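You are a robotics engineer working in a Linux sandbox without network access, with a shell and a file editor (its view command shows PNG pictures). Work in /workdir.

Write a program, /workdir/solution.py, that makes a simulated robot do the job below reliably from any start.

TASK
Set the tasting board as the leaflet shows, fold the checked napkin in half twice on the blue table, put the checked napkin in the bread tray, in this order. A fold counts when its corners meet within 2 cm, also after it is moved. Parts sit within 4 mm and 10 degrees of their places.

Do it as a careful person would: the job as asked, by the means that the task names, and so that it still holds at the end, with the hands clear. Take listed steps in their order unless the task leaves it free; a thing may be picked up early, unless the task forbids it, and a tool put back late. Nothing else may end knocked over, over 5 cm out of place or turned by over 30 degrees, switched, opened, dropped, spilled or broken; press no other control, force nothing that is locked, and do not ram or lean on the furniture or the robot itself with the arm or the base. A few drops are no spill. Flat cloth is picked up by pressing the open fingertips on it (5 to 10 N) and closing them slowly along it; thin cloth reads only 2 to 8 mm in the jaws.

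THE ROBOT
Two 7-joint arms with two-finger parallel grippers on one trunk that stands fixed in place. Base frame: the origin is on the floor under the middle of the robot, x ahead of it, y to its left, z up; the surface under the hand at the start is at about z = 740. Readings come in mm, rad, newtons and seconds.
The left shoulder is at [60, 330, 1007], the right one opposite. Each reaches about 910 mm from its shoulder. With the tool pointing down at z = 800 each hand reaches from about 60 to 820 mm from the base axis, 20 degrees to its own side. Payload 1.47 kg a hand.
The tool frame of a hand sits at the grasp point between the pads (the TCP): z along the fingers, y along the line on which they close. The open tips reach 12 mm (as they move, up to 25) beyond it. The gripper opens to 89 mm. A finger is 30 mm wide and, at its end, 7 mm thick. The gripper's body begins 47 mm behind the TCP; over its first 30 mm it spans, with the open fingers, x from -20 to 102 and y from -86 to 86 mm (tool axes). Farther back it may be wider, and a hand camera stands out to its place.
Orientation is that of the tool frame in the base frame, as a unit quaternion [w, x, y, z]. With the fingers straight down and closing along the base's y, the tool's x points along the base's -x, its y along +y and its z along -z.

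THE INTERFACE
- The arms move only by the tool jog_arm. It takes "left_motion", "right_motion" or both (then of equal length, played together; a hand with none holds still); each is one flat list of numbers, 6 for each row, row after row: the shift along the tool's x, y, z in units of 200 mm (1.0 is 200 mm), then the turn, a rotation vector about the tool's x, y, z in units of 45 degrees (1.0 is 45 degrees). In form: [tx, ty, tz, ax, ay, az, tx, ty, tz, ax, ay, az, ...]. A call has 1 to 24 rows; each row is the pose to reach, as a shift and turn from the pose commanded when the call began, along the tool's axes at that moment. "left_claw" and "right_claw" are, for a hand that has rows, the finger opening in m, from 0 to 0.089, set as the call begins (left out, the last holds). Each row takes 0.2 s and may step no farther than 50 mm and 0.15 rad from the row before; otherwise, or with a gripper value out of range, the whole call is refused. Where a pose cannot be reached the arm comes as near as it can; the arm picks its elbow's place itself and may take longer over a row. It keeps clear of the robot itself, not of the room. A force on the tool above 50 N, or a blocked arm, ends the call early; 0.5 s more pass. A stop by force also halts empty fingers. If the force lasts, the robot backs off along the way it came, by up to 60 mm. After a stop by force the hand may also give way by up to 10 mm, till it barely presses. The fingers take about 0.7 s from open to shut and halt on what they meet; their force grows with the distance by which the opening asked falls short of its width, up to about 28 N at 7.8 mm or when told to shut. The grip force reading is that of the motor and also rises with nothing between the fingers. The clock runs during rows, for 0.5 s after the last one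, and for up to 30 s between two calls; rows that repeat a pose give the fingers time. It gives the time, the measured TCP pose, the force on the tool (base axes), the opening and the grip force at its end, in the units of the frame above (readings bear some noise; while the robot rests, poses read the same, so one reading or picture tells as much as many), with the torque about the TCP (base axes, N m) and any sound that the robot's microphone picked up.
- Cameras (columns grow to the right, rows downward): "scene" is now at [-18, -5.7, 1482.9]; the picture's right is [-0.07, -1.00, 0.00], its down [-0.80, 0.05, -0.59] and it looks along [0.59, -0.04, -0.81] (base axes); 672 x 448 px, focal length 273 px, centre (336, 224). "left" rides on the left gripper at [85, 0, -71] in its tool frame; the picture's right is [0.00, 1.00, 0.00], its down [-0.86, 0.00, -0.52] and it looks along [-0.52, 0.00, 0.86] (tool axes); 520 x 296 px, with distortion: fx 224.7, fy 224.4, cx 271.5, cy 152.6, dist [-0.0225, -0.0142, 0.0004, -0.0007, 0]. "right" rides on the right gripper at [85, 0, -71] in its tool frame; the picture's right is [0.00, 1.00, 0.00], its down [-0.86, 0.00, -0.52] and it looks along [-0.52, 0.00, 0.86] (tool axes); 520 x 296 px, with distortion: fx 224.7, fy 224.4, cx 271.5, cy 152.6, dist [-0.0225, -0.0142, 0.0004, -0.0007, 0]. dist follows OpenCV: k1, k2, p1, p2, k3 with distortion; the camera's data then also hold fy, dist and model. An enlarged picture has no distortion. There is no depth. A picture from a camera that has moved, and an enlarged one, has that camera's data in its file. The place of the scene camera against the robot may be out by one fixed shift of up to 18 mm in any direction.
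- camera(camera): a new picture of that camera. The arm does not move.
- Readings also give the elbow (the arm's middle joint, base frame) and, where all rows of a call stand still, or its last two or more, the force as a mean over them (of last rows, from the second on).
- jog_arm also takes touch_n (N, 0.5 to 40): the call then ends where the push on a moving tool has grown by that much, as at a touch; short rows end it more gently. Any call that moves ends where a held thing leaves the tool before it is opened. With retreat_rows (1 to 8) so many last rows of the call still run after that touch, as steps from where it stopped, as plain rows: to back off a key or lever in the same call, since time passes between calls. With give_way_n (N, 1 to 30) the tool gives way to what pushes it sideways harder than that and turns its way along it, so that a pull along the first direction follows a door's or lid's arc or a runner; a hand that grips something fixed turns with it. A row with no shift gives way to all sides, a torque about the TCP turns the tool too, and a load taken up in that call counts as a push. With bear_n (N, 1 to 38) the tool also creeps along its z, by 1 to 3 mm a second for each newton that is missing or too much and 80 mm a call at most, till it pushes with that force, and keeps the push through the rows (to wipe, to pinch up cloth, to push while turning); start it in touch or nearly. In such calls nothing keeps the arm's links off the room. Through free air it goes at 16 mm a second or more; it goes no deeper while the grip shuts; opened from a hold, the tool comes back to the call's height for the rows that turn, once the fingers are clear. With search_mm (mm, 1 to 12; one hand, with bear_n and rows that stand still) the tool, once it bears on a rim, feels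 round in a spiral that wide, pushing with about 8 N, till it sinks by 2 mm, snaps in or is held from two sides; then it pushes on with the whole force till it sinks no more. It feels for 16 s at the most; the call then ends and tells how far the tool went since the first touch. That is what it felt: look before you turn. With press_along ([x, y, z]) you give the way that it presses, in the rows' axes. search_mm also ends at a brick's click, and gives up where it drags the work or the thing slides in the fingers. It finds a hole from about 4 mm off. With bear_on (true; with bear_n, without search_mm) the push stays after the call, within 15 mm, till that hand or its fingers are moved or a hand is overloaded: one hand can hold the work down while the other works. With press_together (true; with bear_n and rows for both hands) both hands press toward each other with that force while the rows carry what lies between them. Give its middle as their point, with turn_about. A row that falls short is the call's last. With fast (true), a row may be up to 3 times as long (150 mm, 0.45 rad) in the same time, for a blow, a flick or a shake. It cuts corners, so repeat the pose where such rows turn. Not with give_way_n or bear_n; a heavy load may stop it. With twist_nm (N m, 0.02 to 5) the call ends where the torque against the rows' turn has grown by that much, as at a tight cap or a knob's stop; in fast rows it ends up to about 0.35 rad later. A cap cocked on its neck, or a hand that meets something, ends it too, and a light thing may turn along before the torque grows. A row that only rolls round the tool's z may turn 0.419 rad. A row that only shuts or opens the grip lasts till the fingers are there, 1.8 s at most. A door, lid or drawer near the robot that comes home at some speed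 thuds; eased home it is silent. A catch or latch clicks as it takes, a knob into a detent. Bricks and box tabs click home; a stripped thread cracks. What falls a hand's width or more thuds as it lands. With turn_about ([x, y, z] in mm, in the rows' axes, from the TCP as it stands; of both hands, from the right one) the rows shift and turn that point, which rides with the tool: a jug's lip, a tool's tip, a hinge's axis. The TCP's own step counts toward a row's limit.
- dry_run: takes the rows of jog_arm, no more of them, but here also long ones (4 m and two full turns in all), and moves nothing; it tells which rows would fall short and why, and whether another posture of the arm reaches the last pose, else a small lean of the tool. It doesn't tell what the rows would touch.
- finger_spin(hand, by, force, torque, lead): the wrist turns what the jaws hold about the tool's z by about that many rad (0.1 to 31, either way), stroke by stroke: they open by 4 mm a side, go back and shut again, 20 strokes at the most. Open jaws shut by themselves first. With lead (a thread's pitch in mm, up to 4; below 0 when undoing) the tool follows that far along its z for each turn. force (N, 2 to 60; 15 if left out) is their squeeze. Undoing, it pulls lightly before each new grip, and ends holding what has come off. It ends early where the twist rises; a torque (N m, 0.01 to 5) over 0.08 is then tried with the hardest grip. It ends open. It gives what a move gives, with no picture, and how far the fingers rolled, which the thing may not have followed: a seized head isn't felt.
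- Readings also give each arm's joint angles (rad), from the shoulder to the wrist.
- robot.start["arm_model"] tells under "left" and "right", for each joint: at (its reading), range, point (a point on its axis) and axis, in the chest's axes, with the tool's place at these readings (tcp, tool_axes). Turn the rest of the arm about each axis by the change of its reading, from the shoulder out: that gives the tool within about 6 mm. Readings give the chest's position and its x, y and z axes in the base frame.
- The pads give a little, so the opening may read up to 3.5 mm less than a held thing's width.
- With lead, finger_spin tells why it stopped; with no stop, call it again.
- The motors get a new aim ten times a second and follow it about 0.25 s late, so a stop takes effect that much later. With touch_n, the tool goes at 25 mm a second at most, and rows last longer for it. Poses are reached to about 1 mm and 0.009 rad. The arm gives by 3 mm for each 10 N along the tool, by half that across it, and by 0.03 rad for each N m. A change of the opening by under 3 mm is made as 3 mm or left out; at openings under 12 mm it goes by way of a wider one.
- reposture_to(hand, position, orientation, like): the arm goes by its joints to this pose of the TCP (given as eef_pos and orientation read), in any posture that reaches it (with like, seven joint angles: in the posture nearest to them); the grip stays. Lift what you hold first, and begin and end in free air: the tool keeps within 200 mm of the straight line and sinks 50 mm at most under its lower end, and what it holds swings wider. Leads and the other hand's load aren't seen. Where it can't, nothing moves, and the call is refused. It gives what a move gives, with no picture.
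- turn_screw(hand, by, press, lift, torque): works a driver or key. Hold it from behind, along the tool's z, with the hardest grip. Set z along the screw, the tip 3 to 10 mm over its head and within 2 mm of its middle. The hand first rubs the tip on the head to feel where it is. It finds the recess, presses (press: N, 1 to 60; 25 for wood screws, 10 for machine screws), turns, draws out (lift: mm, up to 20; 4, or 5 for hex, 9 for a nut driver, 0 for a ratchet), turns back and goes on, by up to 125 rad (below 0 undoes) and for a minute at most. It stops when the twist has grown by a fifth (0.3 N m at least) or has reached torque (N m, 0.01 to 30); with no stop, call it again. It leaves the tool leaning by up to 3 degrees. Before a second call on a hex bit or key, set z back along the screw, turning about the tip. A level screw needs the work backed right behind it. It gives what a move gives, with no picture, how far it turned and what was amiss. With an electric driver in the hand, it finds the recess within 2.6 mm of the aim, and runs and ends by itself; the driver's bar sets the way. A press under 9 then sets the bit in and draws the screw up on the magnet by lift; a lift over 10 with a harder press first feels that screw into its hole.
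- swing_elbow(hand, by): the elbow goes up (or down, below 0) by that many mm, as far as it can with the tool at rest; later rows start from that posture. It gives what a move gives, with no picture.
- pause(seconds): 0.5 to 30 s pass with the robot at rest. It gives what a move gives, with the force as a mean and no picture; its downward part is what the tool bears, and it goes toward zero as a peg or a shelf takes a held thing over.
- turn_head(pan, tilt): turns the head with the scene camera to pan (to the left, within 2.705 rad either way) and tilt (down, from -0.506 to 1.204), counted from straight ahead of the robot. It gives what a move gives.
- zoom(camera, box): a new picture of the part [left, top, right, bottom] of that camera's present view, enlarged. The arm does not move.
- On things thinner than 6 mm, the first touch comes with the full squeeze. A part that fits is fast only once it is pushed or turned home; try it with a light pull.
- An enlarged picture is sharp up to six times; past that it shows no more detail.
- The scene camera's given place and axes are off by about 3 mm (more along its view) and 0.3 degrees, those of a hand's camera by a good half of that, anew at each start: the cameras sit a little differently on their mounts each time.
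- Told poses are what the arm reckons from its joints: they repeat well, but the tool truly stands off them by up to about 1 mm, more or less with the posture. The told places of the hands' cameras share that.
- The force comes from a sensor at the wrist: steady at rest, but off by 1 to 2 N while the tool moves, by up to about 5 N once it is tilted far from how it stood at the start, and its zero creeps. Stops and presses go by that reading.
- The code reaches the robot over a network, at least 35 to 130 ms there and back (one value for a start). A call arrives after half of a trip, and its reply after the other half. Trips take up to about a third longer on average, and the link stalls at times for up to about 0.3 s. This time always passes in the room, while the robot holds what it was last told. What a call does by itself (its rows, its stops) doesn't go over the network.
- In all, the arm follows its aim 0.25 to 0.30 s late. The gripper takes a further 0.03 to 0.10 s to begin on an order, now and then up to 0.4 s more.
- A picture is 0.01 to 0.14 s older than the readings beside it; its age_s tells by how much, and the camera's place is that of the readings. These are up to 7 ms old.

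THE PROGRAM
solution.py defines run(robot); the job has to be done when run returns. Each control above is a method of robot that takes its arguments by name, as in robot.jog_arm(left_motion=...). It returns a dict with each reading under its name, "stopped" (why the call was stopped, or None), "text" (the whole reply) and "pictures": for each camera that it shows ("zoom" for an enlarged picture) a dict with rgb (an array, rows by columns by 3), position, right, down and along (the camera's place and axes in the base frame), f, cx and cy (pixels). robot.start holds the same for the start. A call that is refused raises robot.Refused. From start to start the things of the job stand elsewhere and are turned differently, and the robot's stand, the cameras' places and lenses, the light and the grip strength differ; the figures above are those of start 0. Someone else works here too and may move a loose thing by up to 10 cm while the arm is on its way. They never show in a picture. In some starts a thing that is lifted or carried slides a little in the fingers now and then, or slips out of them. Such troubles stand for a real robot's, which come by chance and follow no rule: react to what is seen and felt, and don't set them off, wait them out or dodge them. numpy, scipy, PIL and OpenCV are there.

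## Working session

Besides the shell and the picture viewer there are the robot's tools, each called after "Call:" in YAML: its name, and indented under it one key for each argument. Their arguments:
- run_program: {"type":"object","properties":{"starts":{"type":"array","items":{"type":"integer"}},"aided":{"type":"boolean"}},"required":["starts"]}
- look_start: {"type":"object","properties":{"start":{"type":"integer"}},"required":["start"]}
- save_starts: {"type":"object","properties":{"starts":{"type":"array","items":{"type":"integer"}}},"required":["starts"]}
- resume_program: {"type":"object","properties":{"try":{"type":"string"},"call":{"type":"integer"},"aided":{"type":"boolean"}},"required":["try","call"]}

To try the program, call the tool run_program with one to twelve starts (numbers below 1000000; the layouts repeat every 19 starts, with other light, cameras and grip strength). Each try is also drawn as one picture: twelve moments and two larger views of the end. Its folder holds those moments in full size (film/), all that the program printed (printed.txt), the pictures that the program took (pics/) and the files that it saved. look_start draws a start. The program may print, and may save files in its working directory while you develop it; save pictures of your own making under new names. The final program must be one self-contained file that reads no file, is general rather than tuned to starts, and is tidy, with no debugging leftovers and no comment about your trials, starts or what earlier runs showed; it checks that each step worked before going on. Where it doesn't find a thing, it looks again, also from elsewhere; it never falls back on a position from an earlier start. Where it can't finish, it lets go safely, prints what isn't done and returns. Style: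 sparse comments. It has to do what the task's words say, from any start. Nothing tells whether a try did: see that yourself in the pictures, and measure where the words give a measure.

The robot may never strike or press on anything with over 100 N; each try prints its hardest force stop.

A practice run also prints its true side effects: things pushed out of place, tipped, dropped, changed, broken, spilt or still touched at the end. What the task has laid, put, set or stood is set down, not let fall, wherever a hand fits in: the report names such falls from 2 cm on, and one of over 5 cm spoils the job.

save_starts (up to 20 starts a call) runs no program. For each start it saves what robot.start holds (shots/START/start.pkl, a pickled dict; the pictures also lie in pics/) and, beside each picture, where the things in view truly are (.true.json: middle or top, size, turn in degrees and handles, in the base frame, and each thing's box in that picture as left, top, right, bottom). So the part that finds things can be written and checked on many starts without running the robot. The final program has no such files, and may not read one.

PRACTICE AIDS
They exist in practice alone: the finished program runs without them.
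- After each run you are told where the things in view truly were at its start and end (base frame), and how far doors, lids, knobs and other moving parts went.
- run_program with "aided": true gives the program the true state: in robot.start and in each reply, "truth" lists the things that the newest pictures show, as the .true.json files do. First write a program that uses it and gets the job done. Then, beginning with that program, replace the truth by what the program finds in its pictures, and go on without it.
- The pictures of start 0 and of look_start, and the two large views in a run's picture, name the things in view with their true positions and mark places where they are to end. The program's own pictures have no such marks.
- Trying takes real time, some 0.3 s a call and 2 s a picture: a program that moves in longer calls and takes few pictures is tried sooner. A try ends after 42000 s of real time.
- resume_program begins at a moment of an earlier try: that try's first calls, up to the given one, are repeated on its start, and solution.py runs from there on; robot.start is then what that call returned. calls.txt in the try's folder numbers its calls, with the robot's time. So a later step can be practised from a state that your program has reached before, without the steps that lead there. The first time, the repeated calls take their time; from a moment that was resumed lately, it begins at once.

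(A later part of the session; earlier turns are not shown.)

```bash
cd /workdir && cat src/core.py src/main.py
```

```text
"""Set the tasting board, fold the napkin in half twice and put it in the bread tray.

Lengths are in mm and angles in rad, in the base frame.
"""
import contextlib
import itertools
import math

import cv2
import numpy as np
from scipy import ndimage, sparse
from scipy.sparse.csgraph import dijkstra
from scipy.spatial import KDTree
from scipy.spatial.transform import Rotation

PI = math.pi
X, Y, UP = np.eye(3)
HANDS = L, R = "left", "right"
TABLE = 740.0
OPEN = 89.0  # the widest opening
SHUT = 24.6  # how far the shut fingertips stand beyond the TCP
SHOULDERS = {"left": np.array([60.0, 330.0, 1007.0]), "right": np.array([60.0, -330.0, 1007.0])}
ELBOW_OUT = [-0.25, -0.55, -0.6, 2.48, -0.33, 1.15]


class Failed(Exception):
    """A step that could not be done."""


# ---------------------------------------------------------------- geometry

def unit(v):
    v = np.array(v, float)
    return v / np.linalg.norm(v)


def heading(angle):
    return np.array([math.cos(angle), math.sin(angle), 0.0])


def bearing(v):
    return math.atan2(v[1], v[0])


def at_height(p, z):
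    return np.array([p[0], p[1], z], float)


def apart(p, q):
    return np.linalg.norm(np.asarray(p)[..., :2] - np.asarray(q)[..., :2], axis=-1)


def wrap(angle, near=0.0, period=2 * PI):
    return near + (angle - near + period / 2) % period - period / 2


def pose(p, yaw, lean=(0.0, 0.0)):
    """Tool pose: place, turn about the vertical and the way in which the fingertips swing.

    At yaw 0 the jaws close along y and the hand's camera is on the robot's side.
    """
    return np.array([p[0], p[1], p[2], yaw, lean[0], lean[1]], float)


def shifted(P, offset):
    return P + np.r_[offset, np.zeros(6 - len(offset))]


def axes(P):
    tilt = Rotation.from_rotvec([P[5], -P[4], 0.0])
    return (tilt * Rotation.from_rotvec([0.0, 0.0, P[3]])).as_matrix() @ np.diag([-1.0, 1.0, -1.0])


def tip_reach(opening):
    """How far the fingertips stand beyond the TCP."""
    return float(np.interp(opening, [0, 10, 20, 30, 40, 50, 60, 70, 89],
                           [SHUT, 25.2, 25.3, 25.0, 24.3, 23.2, 21.4, 19.0, 12.5]))


def middle_yaw(p):
    """The yaw in the middle of the right wrist's range at p."""
    return PI + 0.2 + bearing(p[:3] - SHOULDERS["right"])


def wrist_yaw(yaw, p):
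    return wrap(yaw, middle_yaw(p))


def within_reach(hand, p, yaw, below=0.0, lean=np.zeros(3)):
    """The pose with the point `below` the TCP at p, leaning farther outward as the reach demands."""
    out = unit(at_height(p - SHOULDERS[hand], 0))
    for more in span(0, 0.4, 0.005):
        P, outward = pose(p, yaw, lean + more * out), lean @ out + more
        down = axes(P)[:, 2]
        wrist = p - (below + 247) * down - 76 * (out * math.cos(outward) + UP * math.sin(outward))
        if np.linalg.norm(wrist - SHOULDERS[hand]) < 632:
            break
    return shifted(P, -below * down)


def fingertips_at(p, yaw, opening, lean=(0.0, 0.0)):
    """The pose that puts the lowest edge of the fingertips at p."""
    P = pose(p, yaw, lean)
    tool = axes(P)
    corner = -13 * np.sign(tool[2, 0]) if abs(tool[2, 0]) > 0.03 else 0.0
    return shifted(P, -tool @ [corner, 0, tip_reach(opening)])


# ---------------------------------------------------------------- pictures

class View:
    """A picture with its camera's place, corrected by `shift`."""

    def __init__(self, picture, shift=0.0, camera=None):
        self.camera = camera
        self.rgb = np.asarray(picture["rgb"], np.float32)
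        self.eye = np.array(picture["position"], float) + shift
        self.axes = np.array([picture[k] for k in ("right", "down", "along")], float)
        self.focus = np.array([picture["f"], picture.get("fy") or picture["f"]], float)
        self.centre = np.array([picture["cx"], picture["cy"]], float)
        self.dist = picture.get("dist")

    def project(self, points):
        d = (np.asarray(points, float) - self.eye) @ self.axes.T
        x, y = np.moveaxis(d[..., :2] / np.maximum(d[..., 2:], 1e-3), -1, 0)
        if self.dist is not None:
            k1, k2, p1, p2, k3 = self.dist
            r2 = np.minimum(x * x + y * y, 2.5)
            k = 1 + r2 * (k1 + r2 * (k2 + r2 * k3))
            x, y = (x * k + 2 * p1 * x * y + p2 * (r2 + 2 * x * x),
                    y * k + p1 * (r2 + 2 * y * y) + 2 * p2 * x * y)
        return np.stack([x, y], -1) * self.focus + self.centre

    def at_height(self, p, z):
        """The point at height z that is seen in the same direction as p."""
        return self.eye + (p - self.eye) * (z - self.eye[2]) / (p[..., 2:] - self.eye[2])

    def sees(self, points, margin=1.0):
        uv = self.project(points)
        return np.all((uv >= margin) & (uv <= np.array(self.rgb.shape[1::-1]) - margin), -1)

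    def sample(self, points, image=None):
        """What the picture shows at a two-dimensional array of points; zero outside it."""
        uv = np.clip(self.project(points) - 0.5, -9, 9999).astype(np.float32)
        return cv2.remap(self.rgb if image is None else image, uv[..., 0], uv[..., 1], cv2.INTER_LINEAR)


def grid(origin, u, us, v, vs):
    """Points origin + u * us[i] + v * vs[j], indexed [i, j]."""
    return origin + np.asarray(us)[:, None, None] * u + np.asarray(vs)[None, :, None] * v


def span(low, high, step=1.0):
    return np.arange(low, high + step / 2, step)


def peak(values):
    """Fractional index of the largest value."""
    i = int(np.argmax(values))
    if 0 < i < len(values) - 1:
        a, b, c = values[i - 1:i + 2]
        if a - 2 * b + c < 0:
            return i + 0.5 * (a - c) / (a - 2 * b + c)
    return float(i)


def robust_solve(A, b, scale):
    """Least squares that discounts rows which are off by more than `scale`."""
    w = np.ones(len(b))
    for s in scale * np.array([8, 4, 2, 1, 1, 1]):
        x = np.linalg.lstsq(A * w[:, None], b * w, rcond=None)[0]
        w = 1 / (1 + ((A @ x - b) / s) ** 2)
    return x, np.abs(A @ x - b) < scale


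def channels(rgb):
    return np.moveaxis(rgb + 3, -1, 0)


def fingertip_shift(view, pictures):
    """Error of a hand camera's told place, from the outline of the open pads; all in tool axes."""
    half, tip = OPEN / 2, tip_reach(OPEN)
    marks = []
    for s in (-1, 1):
        marks += [([x, s * half, tip], -s * Y, X) for x in span(-10, 10, 2)]
        marks += [([-15, s * half, tip - z], -X, UP) for z in span(6, 26, 2)]
        marks += [([14.1, s * (half + y), tip - 0.9], unit(X + UP), Y) for y in span(2.5, 5.5, 0.5)]
    points, outward, along = (np.array(m) for m in zip(*marks))
    normals = np.array([unit(n) for n in np.cross(along, points - view.eye)])
    slant, steps = -(normals * outward).sum(1), span(-14, 14, 0.1)
    colours = np.log([view.sample(points[:, None] + steps[:, None] * outward[:, None], rgb) + 8 for rgb in pictures])
    edge = np.sqrt(np.linalg.norm(ndimage.gaussian_filter1d(colours, 4, axis=2, order=1), axis=3)).mean(0)
    shifts = np.array(list(itertools.product(span(-8, 8, 0.5), span(-6, 6, 0.5), span(-11, 11, 0.5))))
    places = np.clip(np.round(10 * (shifts @ normals.T / slant + 14)), 0, len(steps) - 1).astype(int)
    best = places[np.argmax(np.minimum(edge, 0.2)[np.arange(len(marks)), places].sum(1))]
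    found = np.array([peak(e * (np.abs(steps - steps[i]) < 1.2)) for e, i in zip(edge, best)]) / 10 - 14
    shift, good = robust_solve(normals, found * slant, 0.25)
    return shift, good.mean()


def colour_gain(rgb):
    """Channel gains that take out a camera's colour cast, with the blue table as the reference."""
    pixels = np.asarray(rgb, np.float32).reshape(-1, 3)
    blue = pixels[(pixels[:, 2] > 1.35 * pixels[:, 0] + 5) & (pixels[:, 2] > pixels[:, 1] + 5)]
    if len(blue) < 500:
        return np.ones(3, np.float32)
    return np.array([40, 52, 72], np.float32) / np.maximum(np.median(blue, 0), 5)


# ---------------------------------------------------------------- the robot

class Arms:
    """Moves the hands by poses in the base frame and takes calibrated pictures."""

    def __init__(self, robot):
        self.robot = robot
        self.last = robot.start
        self.yaw = {h: PI + s * self.last[h + "_joint angles"][6] for h, s in zip(HANDS, (1, -1))}
        self.lens = {c: self.last["pictures"][c] for c in HANDS + ("scene",)}
        self.gain = {c: colour_gain(p["rgb"]) for c, p in self.lens.items()}
        self.shift = {c: np.zeros(3) for c in self.lens}
        self.asked = {h: self.width(h) for h in HANDS}
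        self.mount, self.open_jaws, self.sightings = {}, {}, []
        for h in HANDS:
            view, tool = View(self.lens[h]), self.tool(h)
            self.mount[h] = ((view.eye - self.tcp(h)) @ tool, view.axes @ tool)
            self.open_jaws[h] = [view.rgb]

    def tcp(self, hand):
        return np.array(self.last[hand + "_eef_pos"], float)

    def tool(self, hand):
        w, x, y, z = self.last[hand + "_orientation"]
        return Rotation.from_quat([x, y, z, w]).as_matrix()

    def width(self, hand):
        return self.last[hand + "_width"]

    def holds(self, hand):
        return self.width(hand) > self.asked[hand] + (3 if self.asked[hand] else 1)

    def force(self, hand):
        return np.array(self.last[hand + "_wrist_force"], float)

    def torque(self, hand):
        return np.array(self.last[hand + "_ft_torque"], float) * 1000

    def pose(self, hand):
        tool = self.tool(hand)
        down = tool[:, 2]
        lean = down[:2] * math.acos(np.clip(-down[2], -1, 1)) / max(math.hypot(*down[:2]), 1e-9)
        upright = Rotation.from_rotvec([-lean[1], lean[0], 0]).apply(-tool[:, 0])
        self.yaw[hand] = wrap(bearing(upright), self.yaw[hand])
        return pose(self.tcp(hand), self.yaw[hand], lean)

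    def rows(self, hand, path):
        tcp, tool = self.tcp(hand), self.tool(hand)
        rows = [np.r_[(P[:3] - tcp) @ tool / 200, Rotation.from_matrix(tool.T @ axes(P)).as_rotvec() / (PI / 4)]
                for P in path]
        return [float(v) for v in np.ravel(rows)]

    def play(self, paths, claws=None, retries=2, **options):
        """Runs equally long paths, a pose for each row. Returns why they were stopped, or None."""
        call = dict(options)
        for h, path in paths.items():
            call[h + "_motion"] = self.rows(h, path[:24])
            if claws and h in claws:
                call[h + "_claw"], self.asked[h] = claws[h] / 1000, claws[h]
        self.last = self.robot.jog_arm(**call)
        off = np.array([[(np.linalg.norm(self.tcp(h) - P[:3]), 50 * np.linalg.norm(self.tool(h) - axes(P)))
                         for P in path[:24]] for h, path in paths.items()]).max(0)
        reached = off[-1].max() < 12
        done = len(off) if reached else np.argmin(off.sum(1))
        for h, path in paths.items():
            self.yaw[h] = path[min(done, len(off) - 1)][3]
        if self.last["stopped"]:
            if not options:
                raise Failed(f"an arm was stopped: {self.last['stopped']}")
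            return self.last["stopped"]
        if not (reached or options or retries):
            raise Failed("an arm does not reach its goal")
        rest = {h: path[24 if options else done:] for h, path in paths.items()}
        return self.play(rest, claws, retries - (not reached), **options) if all(rest.values()) else None

    def follow(self, routes, claws=None, step=40.0, rest=0, **options):
        """Takes the hands together through their waypoints, then waits for `rest` rows."""
        now = {h: self.pose(h) for h in routes}
        paths = {h: [] for h in routes}
        for goals in zip(*routes.values()):
            change = {h: g - now[h] for h, g in zip(routes, goals)}
            count = max(math.ceil(max(np.linalg.norm(c[:3]) / step, (abs(c[3]) + np.linalg.norm(c[4:])) / 0.13, 1))
                        for c in change.values())
            for h, c in change.items():
                paths[h] += [now[h] + c * i / count for i in range(1, count + 1)]
                now[h] = now[h] + c
        return self.play({h: p + p[-1:] * rest for h, p in paths.items()}, claws, **options)

    def move(self, goals, claws=None, **options):
        return self.follow({h: [g] for h, g in goals.items()}, claws, **options)

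    def shift_by(self, hands, offset, claws=None, **options):
        return self.move({h: shifted(self.pose(h), offset) for h in hands}, claws, **options)

    def grip(self, claws, rest=3):
        self.shift_by(claws, [0, 0, 0], claws, rest=rest)

    def touch_down(self, goals):
        """Lowers the hands, one after the other, till the fingertips touch."""
        self.move({h: shifted(P, 11 * UP) for h, P in goals.items()})
        for h, P in goals.items():
            if not self.move({h: shifted(P, -10 * UP)}, touch_n=2.5):
                raise Failed("no surface under the fingertips")

    def park(self, hands=HANDS, yaws=None):
        """Takes the hands up and to the sides, out of the scene camera's way."""
        routes = {}
        for h in hands:
            now = self.pose(h)
            aside = pose([260, 600 if h == L else -600, 960], (yaws or {}).get(h, PI))
            routes[h] = [pose(at_height(now, max(now[2], 900)), now[3]), aside]
        with contextlib.suppress(Failed):
            self.follow(routes)
        for h, (_, aside) in routes.items():
            if abs(self.last[h + "_joint angles"][0] - ELBOW_OUT[0]) > 0.3 or apart(self.tcp(h), aside) > 12:
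                roll = (aside[3] - PI) * (1 if h == L else -1) - 0.64
                with contextlib.suppress(self.robot.Refused):
                    self.last = self.robot.reposture_to(
                        hand=h, position=aside[:3].tolist(), like=ELBOW_OUT + [float(roll)],
                        orientation=np.roll(Rotation.from_matrix(axes(aside)).as_quat(), 1).tolist())
            if apart(self.tcp(h), aside) > 12:
                raise Failed(f"the {h} arm does not get out of the way")
            self.yaw[h] = aside[3]

    def look(self, camera, around=None, radius=0.0, tiles=1):
        """A picture; if `around` is given, enlarged to what lies within `radius` of those points."""
        guess = View(self.lens[camera], self.shift[camera])
        if camera in HANDS:
            place, turn = self.mount[camera]
            guess.eye = self.tcp(camera) + self.tool(camera) @ (place + self.shift[camera])
            guess.axes = turn @ self.tool(camera).T
        if around is None:
            picture = self.robot.camera(camera=camera)["pictures"][camera]
        else:
            square = np.reshape(around, (-1, 1, 3)) + radius * np.array([X + Y, X - Y, Y - X, -X - Y])
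            size = np.array(guess.rgb.shape[1::-1])
            uv = np.clip(guess.project(square).reshape(-1, 2), 0, size)
            share = np.clip((np.ptp(uv, axis=0) / size).max(), 1 / 6, 1) / tiles
            grain = math.gcd(*size) if tiles > 1 else size[0]
            tile = np.round(size * math.ceil(share * grain) / grain)
            first = np.clip((uv.min(0) + uv.max(0) - tile * tiles) // 2, 0, size - tile * tiles)
            boxes = [[np.r_[first + tile * [i, j], first + tile * [i + 1, j + 1]].astype(int).tolist()
                      for i in range(tiles)] for j in range(tiles)]
            parts = [[self.robot.zoom(camera=camera, box=b)["pictures"]["zoom"] for b in row] for row in boxes]
            picture = dict(parts[0][0], rgb=np.vstack([np.hstack([p["rgb"] for p in row]) for row in parts]))
        shift = self.tool(camera) @ self.shift[camera] if camera in HANDS else self.shift[camera]
        view = View(picture, shift, camera)
        view.rgb *= self.gain[camera]
        return view

    def find(self, finder, hand, y, view=None):
        """What `finder` makes of the scene camera's picture or, failing that, of the hand's from high up at y."""
        with contextlib.suppress(Failed):
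            return finder(view or self.look("scene"))
        self.move({hand: pose([500, y + 150, 1130], 1.5 * PI)}, {hand: OPEN}, rest=2)
        try:
            return finder(self.look(hand))
        finally:
            self.park([hand])

    def calibrate_hand(self, hand):
        """Ties a hand's camera to its fingertips, by this and all earlier pictures of the wide open jaws."""
        self.open_jaws[hand].append(self.look(hand).rgb)
        view = View(self.lens[hand])
        view.eye, view.axes = self.mount[hand]
        shift, share = fingertip_shift(view, self.open_jaws[hand])
        if share > 0.4:
            self.shift[hand] = shift

    def calibrate_scene(self, view, seen, true):
        """Corrects the scene camera's place by all the points that a hand's camera has measured too."""
        if view.camera != "scene":
            return
        self.sightings += [(np.eye(3) - np.outer(*[unit(s - view.eye)] * 2), t) for s, t in zip(seen, true)]
        A = np.vstack([across for across, _ in self.sightings] + [0.03 * np.eye(3)])
        b = np.concatenate([across @ (p - view.eye) for across, p in self.sightings] + [np.zeros(3)])
        self.shift["scene"] = view.eye + robust_solve(A, b, 1.5)[0] - self.lens["scene"]["position"]


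# ---------------------------------------------------------------- the job

def run(robot):
    arms = Arms(robot)
    to_do = ["set the tasting board", "fold the napkin", "put the napkin in the tray"]
    try:
        arms.park([L])
        set_board(arms)
        to_do.pop(0)
        angle = fold_napkin(arms)
        to_do.pop(0)
        put_in_tray(arms, angle)
    except (Failed, robot.Refused) as problem:
        print(f"Stopped: {problem}. Not done: {', '.join(to_do)}.")
        with contextlib.suppress(Failed, robot.Refused):
            make_safe(arms)
            arms.park()
```

```bash
cd /workdir && cat src/sight.py
```

```text
# ---------------------------------------------------------------- seeing the board and its parts

BOARD_SIZE, BOARD_TOP, SEAT = (296.0, 108.0), 762.0, 749.0
PLACES = (-108.0, -36.0, 36.0, 108.0)
RIM_RADIUS, RIM_HEIGHT = 24.8, 86.3
CARD_WIDTH, CARD_HEIGHT, RACK_SEAT = 44.0, 50.0, 745.0
WIDE = 78.0
CARDS = {"white": (0, 0.3, 0.7), "yellow": (0.3, 1, -0.8), "red": (1, -1, 0), "green": (-0.75, 1, -0.25)}


def is_table(rgb):
    r, g, b = channels(rgb)
    return (b > 1.3 * r) & (b > 1.15 * g)


def is_wood(rgb):
    r, g, b = channels(rgb)
    return (r > 1.3 * b) & (g > 1.08 * b) & (r < 2.2 * g)


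def blobs(mask, least):
    labels = ndimage.label(mask)[0]
    return [labels == i for i in 1 + np.flatnonzero(np.bincount(labels.ravel())[1:] > least)]


def hull(mask):
    filled = np.zeros(mask.shape, np.uint8)
    if mask.any():
        cv2.fillConvexPoly(filled, cv2.convexHull(cv2.findNonZero(mask.astype(np.uint8))), 1)
    return filled > 0


def table_top(rgb):
    """The table with all that stands on it, in a picture from above."""
    blue = ndimage.binary_opening(is_table(rgb), iterations=2)
    return hull(np.any([np.zeros_like(blue)] + blobs(blue, blue.sum() / 20), 0))


def has_colour(rgb, colour):
    r, g, b = channels(rgb)
    if colour == "white":
        return (r < 1.14 * g) & (b > 0.79 * g) & (b < 1.12 * g) & (g > 72)
    if colour == "yellow":
        return (b < 0.47 * g) & (r > g) & (r < 1.42 * g) & (g > 50)
    if colour == "red":
        return (r > 2.15 * g) & (r > 50)
    return (g > 1.1 * r) & (g > 1.2 * b)


def fit_edges(view, centre, angle, marks, reaches, play=0.5):
    """Shifts and turns a model till its marks lie on edges; also returns the normals of those that do.

    A mark is a point, its outward normal and the mix of log colours that rises across it.
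    """
    points, normals, mixes = (np.array(m, float) for m in zip(*marks))
    for reach in reaches:
        turn = Rotation.from_rotvec(angle * UP)
        p, n, steps = turn.apply(points), turn.apply(normals), span(-reach, reach, 0.2)
        colours = np.log(view.sample(centre + p[:, None] + steps[:, None] * n[:, None]) + 6)
        rise = ndimage.gaussian_filter1d((colours * mixes[:, None]).sum(2), 3, axis=1, order=1)
        clear = (rise.max(1) > 0.015) & view.sees(centre + p, 4)
        if clear.sum() < 12:
            return centre, angle, n[:0]
        found = np.array([peak(r) for r in rise]) * 0.2 - reach
        change, good = robust_solve(np.c_[n[:, :2], np.cross(p, n)[:, 2]][clear], found[clear], play)
        centre, angle = centre + [*change[:2], 0], angle + change[2]
    return centre, angle, n[clear][good]


def outline_marks(view, centre, angle, size):
    """Marks on the silhouette of a wooden block that stands on the table, its top's middle at `centre`."""
    marks = []
    for n, t, depth, length in ((X, Y, *size), (-X, Y, *size), (Y, X, *size[::-1]), (-Y, X, *size[::-1])):
        facing = (view.eye - centre) @ heading(angle + bearing(n)) > depth / 2
        edge = n * depth / 2 + facing * (TABLE - centre[2]) * UP
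        marks += [(edge + s * t, n, [-0.5, 0, 0.5]) for s in span(24 - length / 2, length / 2 - 24, 6)]
    return marks


def find_block(view, size, top, name, least=0.55):
    """Middle and turn of the wooden block of that size on the blue table."""
    points = grid((top + TABLE) / 2 * UP, X, span(100, 1000, 4), Y, span(-850, 850, 4))
    rgb = view.sample(points)
    wood = (is_wood(rgb) & table_top(rgb)).astype(np.float32)
    table = is_table(rgb).astype(np.float32)
    offsets = grid(np.zeros(3), X, span(-220, 220, 4), Y, span(-220, 220, 4))
    best = (0.0, None, None)
    for angle in span(0, PI, PI / 45):
        out = np.max([np.abs(offsets @ heading(angle + a)) - s / 2 for a, s in zip((0, PI / 2), size)], 0)
        inside, band = (m.astype(np.float32) / m.sum() for m in (out < 0, (out > 6) & (out < 26)))
        score = cv2.filter2D(wood, -1, inside - band) + 0.3 * cv2.filter2D(table, -1, band)
        if score.max() > best[0]:
            best = (score.max(), at_height(points.reshape(-1, 3)[score.argmax()], top), angle)
    if best[0] < least:
        raise Failed(f"the {name} is not in sight")
    return best[1:]


class Board:
    """The tasting board: `along` runs from the first place to the last, `front` to the slots."""

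    def __init__(self, centre, angle):
        self.centre, self.angle = centre, angle
        self.along, self.front = heading(angle), heading(angle - PI / 2)
        self.wells = [centre + u * self.along - 16 * self.front for u in PLACES]
        self.slots = [centre + u * self.along + 40 * self.front for u in PLACES]

    def distance(self, p):
        """How far p is outside the board's outline."""
        return np.max([abs((p - self.centre) @ a) - s / 2 for a, s in zip((self.along, self.front), BOARD_SIZE)], 0)

    def fitted(self, view, radius=0, play=0.5):
        """The board set on its outline, wells and slots, from guesses within `radius` of this one.

        Also returns its support: the geometric mean of the numbers of marks that fix it along and across.
        """
        dark = [1 / 3] * 3
        marks = outline_marks(view, self.centre, self.angle, BOARD_SIZE)
        for place in PLACES:
            marks += [([place, 16, 0] + 23.5 * heading(a), heading(a), dark) for a in span(0, 6.1, PI / 14)]
            marks += [([place + u, s * 2.25 - 40, 0], s * Y, dark) for u in span(-20, 20, 2.5) for s in (-1, 1)]
            marks += [([place + s * 23, v - 40, 0], s * X, dark) for v in span(-1.2, 1.2, 0.3) for s in (-1, 1)]
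        steps, fits = span(-radius, radius, 10), []
        for guess in grid(self.centre, self.along, steps, self.front, steps).reshape(-1, 3):
            centre, angle, normals = fit_edges(view, guess, self.angle, marks, (9, 4, 2 + play), play)
            fits.append((Board(centre, angle), abs(np.linalg.det((normals.T @ normals)[:2, :2])) ** 0.5))
        return max(fits, key=lambda fit: fit[1])


def goldness(rgb):
    return np.log((rgb[..., 1] + 6) / (rgb[..., 2] + 6))


def find_rims(view, centre, radius):
    """Clearness and middle of the level gold rims at the height of `centre`, the clearest first."""
    steps = span(-radius - 30, radius + 30)
    points = grid(centre, X, steps, Y, steps)
    gold = cv2.GaussianBlur(goldness(view.sample(points)), (0, 0), 0.6)
    score = np.zeros_like(gold)
    for a in span(0, 6.2, PI / 20):
        inner, on, outer = (np.roll(gold, -np.round((RIM_RADIUS + d) * heading(a)[:2]).astype(int), (0, 1))
                            for d in (-3.5, 0, 3.5))
        score += np.clip(on - np.maximum(inner, outer), -0.05, 0.1) / 4
    score = cv2.GaussianBlur(score, (0, 0), 0.5)[30:-30, 30:-30]
    points, rims = points[30:-30, 30:-30], []
    while score.max() > 0.25:
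        rims.append((score.max(), points.reshape(-1, 3)[score.argmax()]))
        score[np.linalg.norm(points - rims[-1][1], axis=2) < 35] = 0
    return rims


def fit_rim(view, centre, reach, tolerance):
    """The middle of the rim near `centre`, or None. Its size tells if it is at another height."""
    height = centre[2]
    normals = np.array([heading(a) for a in span(0, 6.2, PI / 36)])
    for reach in (reach, 3.0, 2.0):
        steps = span(-reach - 3, reach + 3, 0.2)
        gold = goldness(view.sample(centre + (RIM_RADIUS + steps)[:, None] * normals[:, None]))
        ridge = -ndimage.gaussian_filter1d(gold, 5, axis=1, order=2)[:, 15:-15]
        clear = (ridge.max(1) > 0.001) & view.sees(centre + (RIM_RADIUS + reach) * normals, 4)
        if clear.sum() < 20:
            return None
        found = np.array([peak(r) for r in ridge]) * 0.2 - reach
        change, good = robust_solve(np.c_[normals[:, :2], np.ones(len(found))][clear], found[clear], 0.5)
        centre = view.eye + (centre + [*change[:2], 0] - view.eye) * RIM_RADIUS / (RIM_RADIUS + change[2])
    if abs(centre[2] - height) < tolerance:
        centre = view.at_height(centre, height)
    return centre if good.sum() >= 24 else None


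def standing_card(view, patch):
    """The middle and direction of the top edge of an upright card that covers these points of the table."""
    top = RACK_SEAT + CARD_HEIGHT
    middle = view.at_height(patch.mean(0), top - 17)
    upright = view.at_height(middle + 17 * UP, patch[0, 2]) - view.at_height(middle - 17 * UP, patch[0, 2])
    spread = 12 * np.cov(patch[:, :2].T) - np.outer(upright[:2], upright[:2])
    return at_height(middle, top), bearing(np.linalg.eigh(spread)[1][:, 1])


def fit_card(view, top, angle, colour):
    """The middle and direction of a standing card's top edge, seen edge-on from above; or None."""
    def level(along, across):
        points = grid(top, heading(away), along, heading(away + PI / 2), across)
        return np.log(view.sample(points) + 6) @ CARDS[colour]

    away, fall = wrap(angle, bearing(top - view.eye), PI), -np.array(CARDS[colour])
    sides = [([u, s * 1.5, 0], s * Y, fall) for s in (-1, 1) for u in span(-16, 14, 2)]
    end = [([CARD_WIDTH / 2, v, 0], X, fall) for v in span(-0.8, 0.8, 0.2)]
    across = ndimage.gaussian_filter1d(level(span(-12, 8), span(-15, 15, 0.5)).mean(0), 2)
    top = top + (peak(across) / 2 - 15) * heading(away + PI / 2)
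    top, away, _ = fit_edges(view, top, away, sides, (3,), 1.2)
    along = level(span(0, 45, 0.5), span(-0.5, 0.5, 0.5)).mean(1)
    top = top + (np.argmax(along < np.median(along[:16]) - 0.25) / 2 - CARD_WIDTH / 2) * heading(away)
    top, away, on_edges = fit_edges(view, top, away, sides + end, (2.5, 2), 1.2)
    return (top, wrap(away, angle, PI)) if len(on_edges) >= 24 else None


def card_face(view, near, colour):
    """The points of the table's level at which a picture shows the card's colour."""
    points = grid(at_height(near, TABLE + 3), X, span(-70, 70), Y, span(-70, 70))
    mask = ndimage.binary_opening(has_colour(view.sample(points), colour), iterations=2)
    patches = [points[m] for m in blobs(ndimage.binary_closing(mask, iterations=2), 300) if m.sum() < 4000]
    return min(patches, key=lambda p: apart(p.mean(0), near)) if patches else None


def fit_flat_card(view, face, colour):
    """The middle of a card that lies flat on the bare table and the way to its top, where the print is; or None."""
    fall = -np.array(CARDS[colour])
    marks = [([s * CARD_HEIGHT / 2, v, 0], s * X, fall) for s in (-1, 1) for v in span(-18, 18, 3)]
    marks += [([u, s * CARD_WIDTH / 2, 0], s * Y, fall) for s in (-1, 1) for u in span(-18, 18, 3)]
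    turn = math.radians(cv2.minAreaRect(face[:, :2].astype(np.float32))[2])
    fits = [fit_edges(view, face.mean(0), turn + a, marks, (7, 3, 2)) for a in (0, PI / 2)]
    middle, angle, on_edges = max(fits, key=lambda fit: len(fit[2]))
    up, side = heading(angle), heading(angle + PI / 2)
    around = [grid(middle, a, span(-24, 24, 3), b, [-42, -32, 32, 42]) for a, b in ((up, side), (side, up))]
    if len(on_edges) < 32 or min(is_table(view.sample(points)).mean() for points in around) < 0.8:
        return None
    face = np.log(view.sample(grid(middle, up, span(-21, 21, 0.5), side, span(-18, 18, 0.5))) + 6)
    ink = np.square(face - np.median(face, (0, 1))).sum((1, 2))
    return middle, angle + (PI if ink[:42].sum() > ink[43:].sum() else 0)


def wide_grips(view, face):
    """Places and yaws at which wide open jaws close on a fallen card and on nothing else, the best first."""
    middle = face.mean(0)
    points = grid(middle, X, span(-70, 70), Y, span(-70, 70))
    bare = is_table(view.sample(points)) | is_table(view.sample(points + 13 * UP)) | ~view.sees(points)
    other = ~bare & (KDTree(face).query(points)[0] > 3)
    other, grips = points[ndimage.binary_opening(other, iterations=2)], []
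    for yaw, offset in itertools.product(np.arange(0, 2 * PI, PI / 36), span(-20, 20, 2)):
        p = middle + offset * heading(yaw)
        gaps = np.abs((other - p) @ np.c_[heading(yaw), heading(yaw + PI / 2)]) - [15, WIDE / 2 + 10]
        room = gaps.max(1).min(initial=3.5)
        if room > 2:
            grips.append((abs(offset) - 2 * room, p, yaw))
    return [grip[1:] for grip in sorted(grips, key=lambda grip: grip[0])]


def stripe_end(view, p, along, mix, play):
    """The end of a level stripe of card thickness that runs back from near p, within `play` to the side."""
    across, us, vs = np.cross(UP, along), span(-16, 10, 0.2), span(-play - 2.6, play + 2.6, 0.2)
    level = np.log(view.sample(grid(p, along, us, across, vs)) + 20) @ mix
    rise = ndimage.gaussian_filter1d(level[10:45].mean(0), 2, order=1)
    side = 13 + peak(rise[5:-21] - rise[21:-5])
    fall = -ndimage.gaussian_filter1d(level[:, round(side) - 3:round(side) + 4].mean(1), 2, order=1)
    if fall.max() < 0.02:
        raise Failed("the card is not beside its slot")
    return p + (us[0] + 0.2 * peak(fall)) * along + (vs[0] + 0.2 * side) * across


def card_to_slot(view, foot, outward, board, k):
    """The shift and turn that take a card, which stands on the wood beside its slot, over that slot.

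    Both are measured at their ends that face the camera; `outward` points that way along the card.
    """
    past_card = [(foot + d * outward - board.centre) @ board.along for d in span(25, 48, 0.5)]
    front = [([u, -BOARD_SIZE[1] / 2, 0], -Y, [-0.5, 0, 0.5]) for u in past_card if abs(u) < 146]
    board = Board(*fit_edges(view, board.centre, board.angle, front, (6, 2))[:2])
    turn = wrap(board.angle - bearing(outward), 0, PI)
    along = heading(bearing(outward) + turn)
    card = stripe_end(view, foot + CARD_WIDTH / 2 * outward, outward, list(CARDS.values())[k], 3)
    slot = stripe_end(view, board.slots[k] + 23 * along, along, [-0.5, -0.5, 0], 0)
    return (slot - 23 * along) - (card - CARD_WIDTH / 2 * outward), turn


def find_board(view, before):
    """The board in a picture from afar; `before` is where it was last seen, or None."""
    centre, angle = find_block(view, BOARD_SIZE, BOARD_TOP, "board", 0.4)
    if before:
        guesses = [Board(centre, wrap(angle, before.angle, PI)), before]
    else:
        guesses = [Board(centre, angle), Board(centre, angle + PI)]
    board, support = max((guess.fitted(view, 10, 1.0) for guess in guesses), key=lambda fit: fit[1])
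    board.support = support
    if support < 45:
        raise Failed("the board is not in sight")
    return board


class Survey:
    """The right half of the table: the board, the glasses, the cards and the room between them."""

    def __init__(self, arms, board=None):
        arms.park([R], {R: 1.5 * PI})
        self.middle = middle = np.array([500.0, -360.0, TABLE])
        self.view = view = arms.look("scene", [middle, middle + 100 * UP], 320, tiles=2)
        self.board = arms.find(lambda picture: find_board(picture, board), R, middle[1], view)
        self.points = grid(middle, X, span(-380, 380, 2), Y, span(-380, 380, 2))
        rgb = view.sample(self.points)
        self.bare = 2 * ndimage.distance_transform_edt(ndimage.binary_closing(is_table(rgb), iterations=2))
        self.table = table_top(rgb)
        napkin = Cloth(view, middle, 380, 2.0)
        self.free = ~(ndimage.binary_dilation(napkin.mask, iterations=4) & (napkin.area > 4000))
        paper = self.find_leaflet(rgb)
        self.leaflet = 2 * ndimage.distance_transform_edt(paper)
        self.free &= ~ndimage.binary_dilation(paper, iterations=3)
        self.rack = self.find_rack(rgb)
        self.glasses, self.cards = [], {}
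        self.add(view)

    def through_glasses(self, view):
        sights = [view.at_height(self.points, z) for z in span(SEAT, SEAT + 90, 10)]
        return np.any([apart(points, well) < 31 for points in sights for well in self.board.wells], 0)

    def find_leaflet(self, rgb):
        behind = self.points[..., 0] > self.board.centre[0] - 60
        white = ndimage.binary_opening(has_colour(rgb, "white") & self.table & self.free & behind, iterations=2)
        paper = white & largest(ndimage.binary_closing(white, iterations=5)) & ~self.through_glasses(self.view)
        return hull(ndimage.binary_opening(paper, iterations=2)) & (paper.sum() > 1000)

    def find_rack(self, rgb):
        """Points along the middle of the cards' rack."""
        points = self.view.at_height(self.points, TABLE + 10)
        wood = is_wood(rgb) & self.table & self.free & (self.board.distance(points) > 20)
        wood = ndimage.binary_opening(wood & ~has_colour(rgb, "yellow"), iterations=2)
        points = points[wood & largest(ndimage.binary_dilation(wood, iterations=15))]
        if len(points) < 200:
            raise Failed("the cards' rack is not in sight")
        middle, along = points.mean(0), heading(bearing(np.linalg.eigh(np.cov(points[:, :2].T))[1][:, 1]))
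        return np.array([middle + u * along for u in span(*np.percentile((points - middle) @ along, [2, 98]), 10)])

    def add(self, view):
        """Notes the glasses and cards in a picture that are not known yet."""
        for _, rim in find_rims(view, self.middle + RIM_HEIGHT * UP, 380):
            raised = view.at_height(rim, SEAT + RIM_HEIGHT)
            rim = raised if self.board.distance(raised) < 0 else rim
            if len(self.glasses) < 4 and all(apart(rim, g) > 40 for g in self.glasses):
                self.glasses.append(rim)
        rgb = view.sample(self.points)
        for colour in CARDS.keys() - self.cards.keys():
            mask = has_colour(rgb, colour) & self.free
            if colour == "white":
                mask &= ~self.through_glasses(view)
            mask = ndimage.binary_opening(ndimage.binary_closing(mask, iterations=2), iterations=2)
            patches = [m for m in blobs(mask, 60) if m.sum() < 900 and self.table[m].all()]
            in_rack = [m for m in patches if apart(self.rack, standing_card(view, self.points[m])[0]).min() < 15]
            if patches:
                patch = max(in_rack or patches, key=lambda m: np.sum(rgb[m].max(1) - 80 * (colour == "white")))
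                self.cards[colour] = standing_card(view, self.points[patch])

    def loose_glasses(self, filled):
        return [g for g in self.glasses if all(apart(g, self.board.wells[k]) > 35 for k in filled)]

    def search(self, arms, found):
        """Goes over the table with the hand's camera till `found` holds."""
        for x, y in ((350, -560), (350, -400), (350, -240), (620, -240), (620, -400), (620, -560)):
            if found():
                return
            rise(arms)
            arms.move({R: within_reach(R, np.array([x, y, 990.0]), 1.5 * PI)}, {R: OPEN}, rest=2)
            self.add(arms.look(R))
        if not found():
            raise Failed("a glass or card is not in sight")

    def value(self, image, p):
        index = (np.asarray(p) - self.points[0, 0])[..., :2] / 2
        return ndimage.map_coordinates(image, np.moveaxis(np.atleast_2d(index), -1, 0), order=1, mode="nearest")
```

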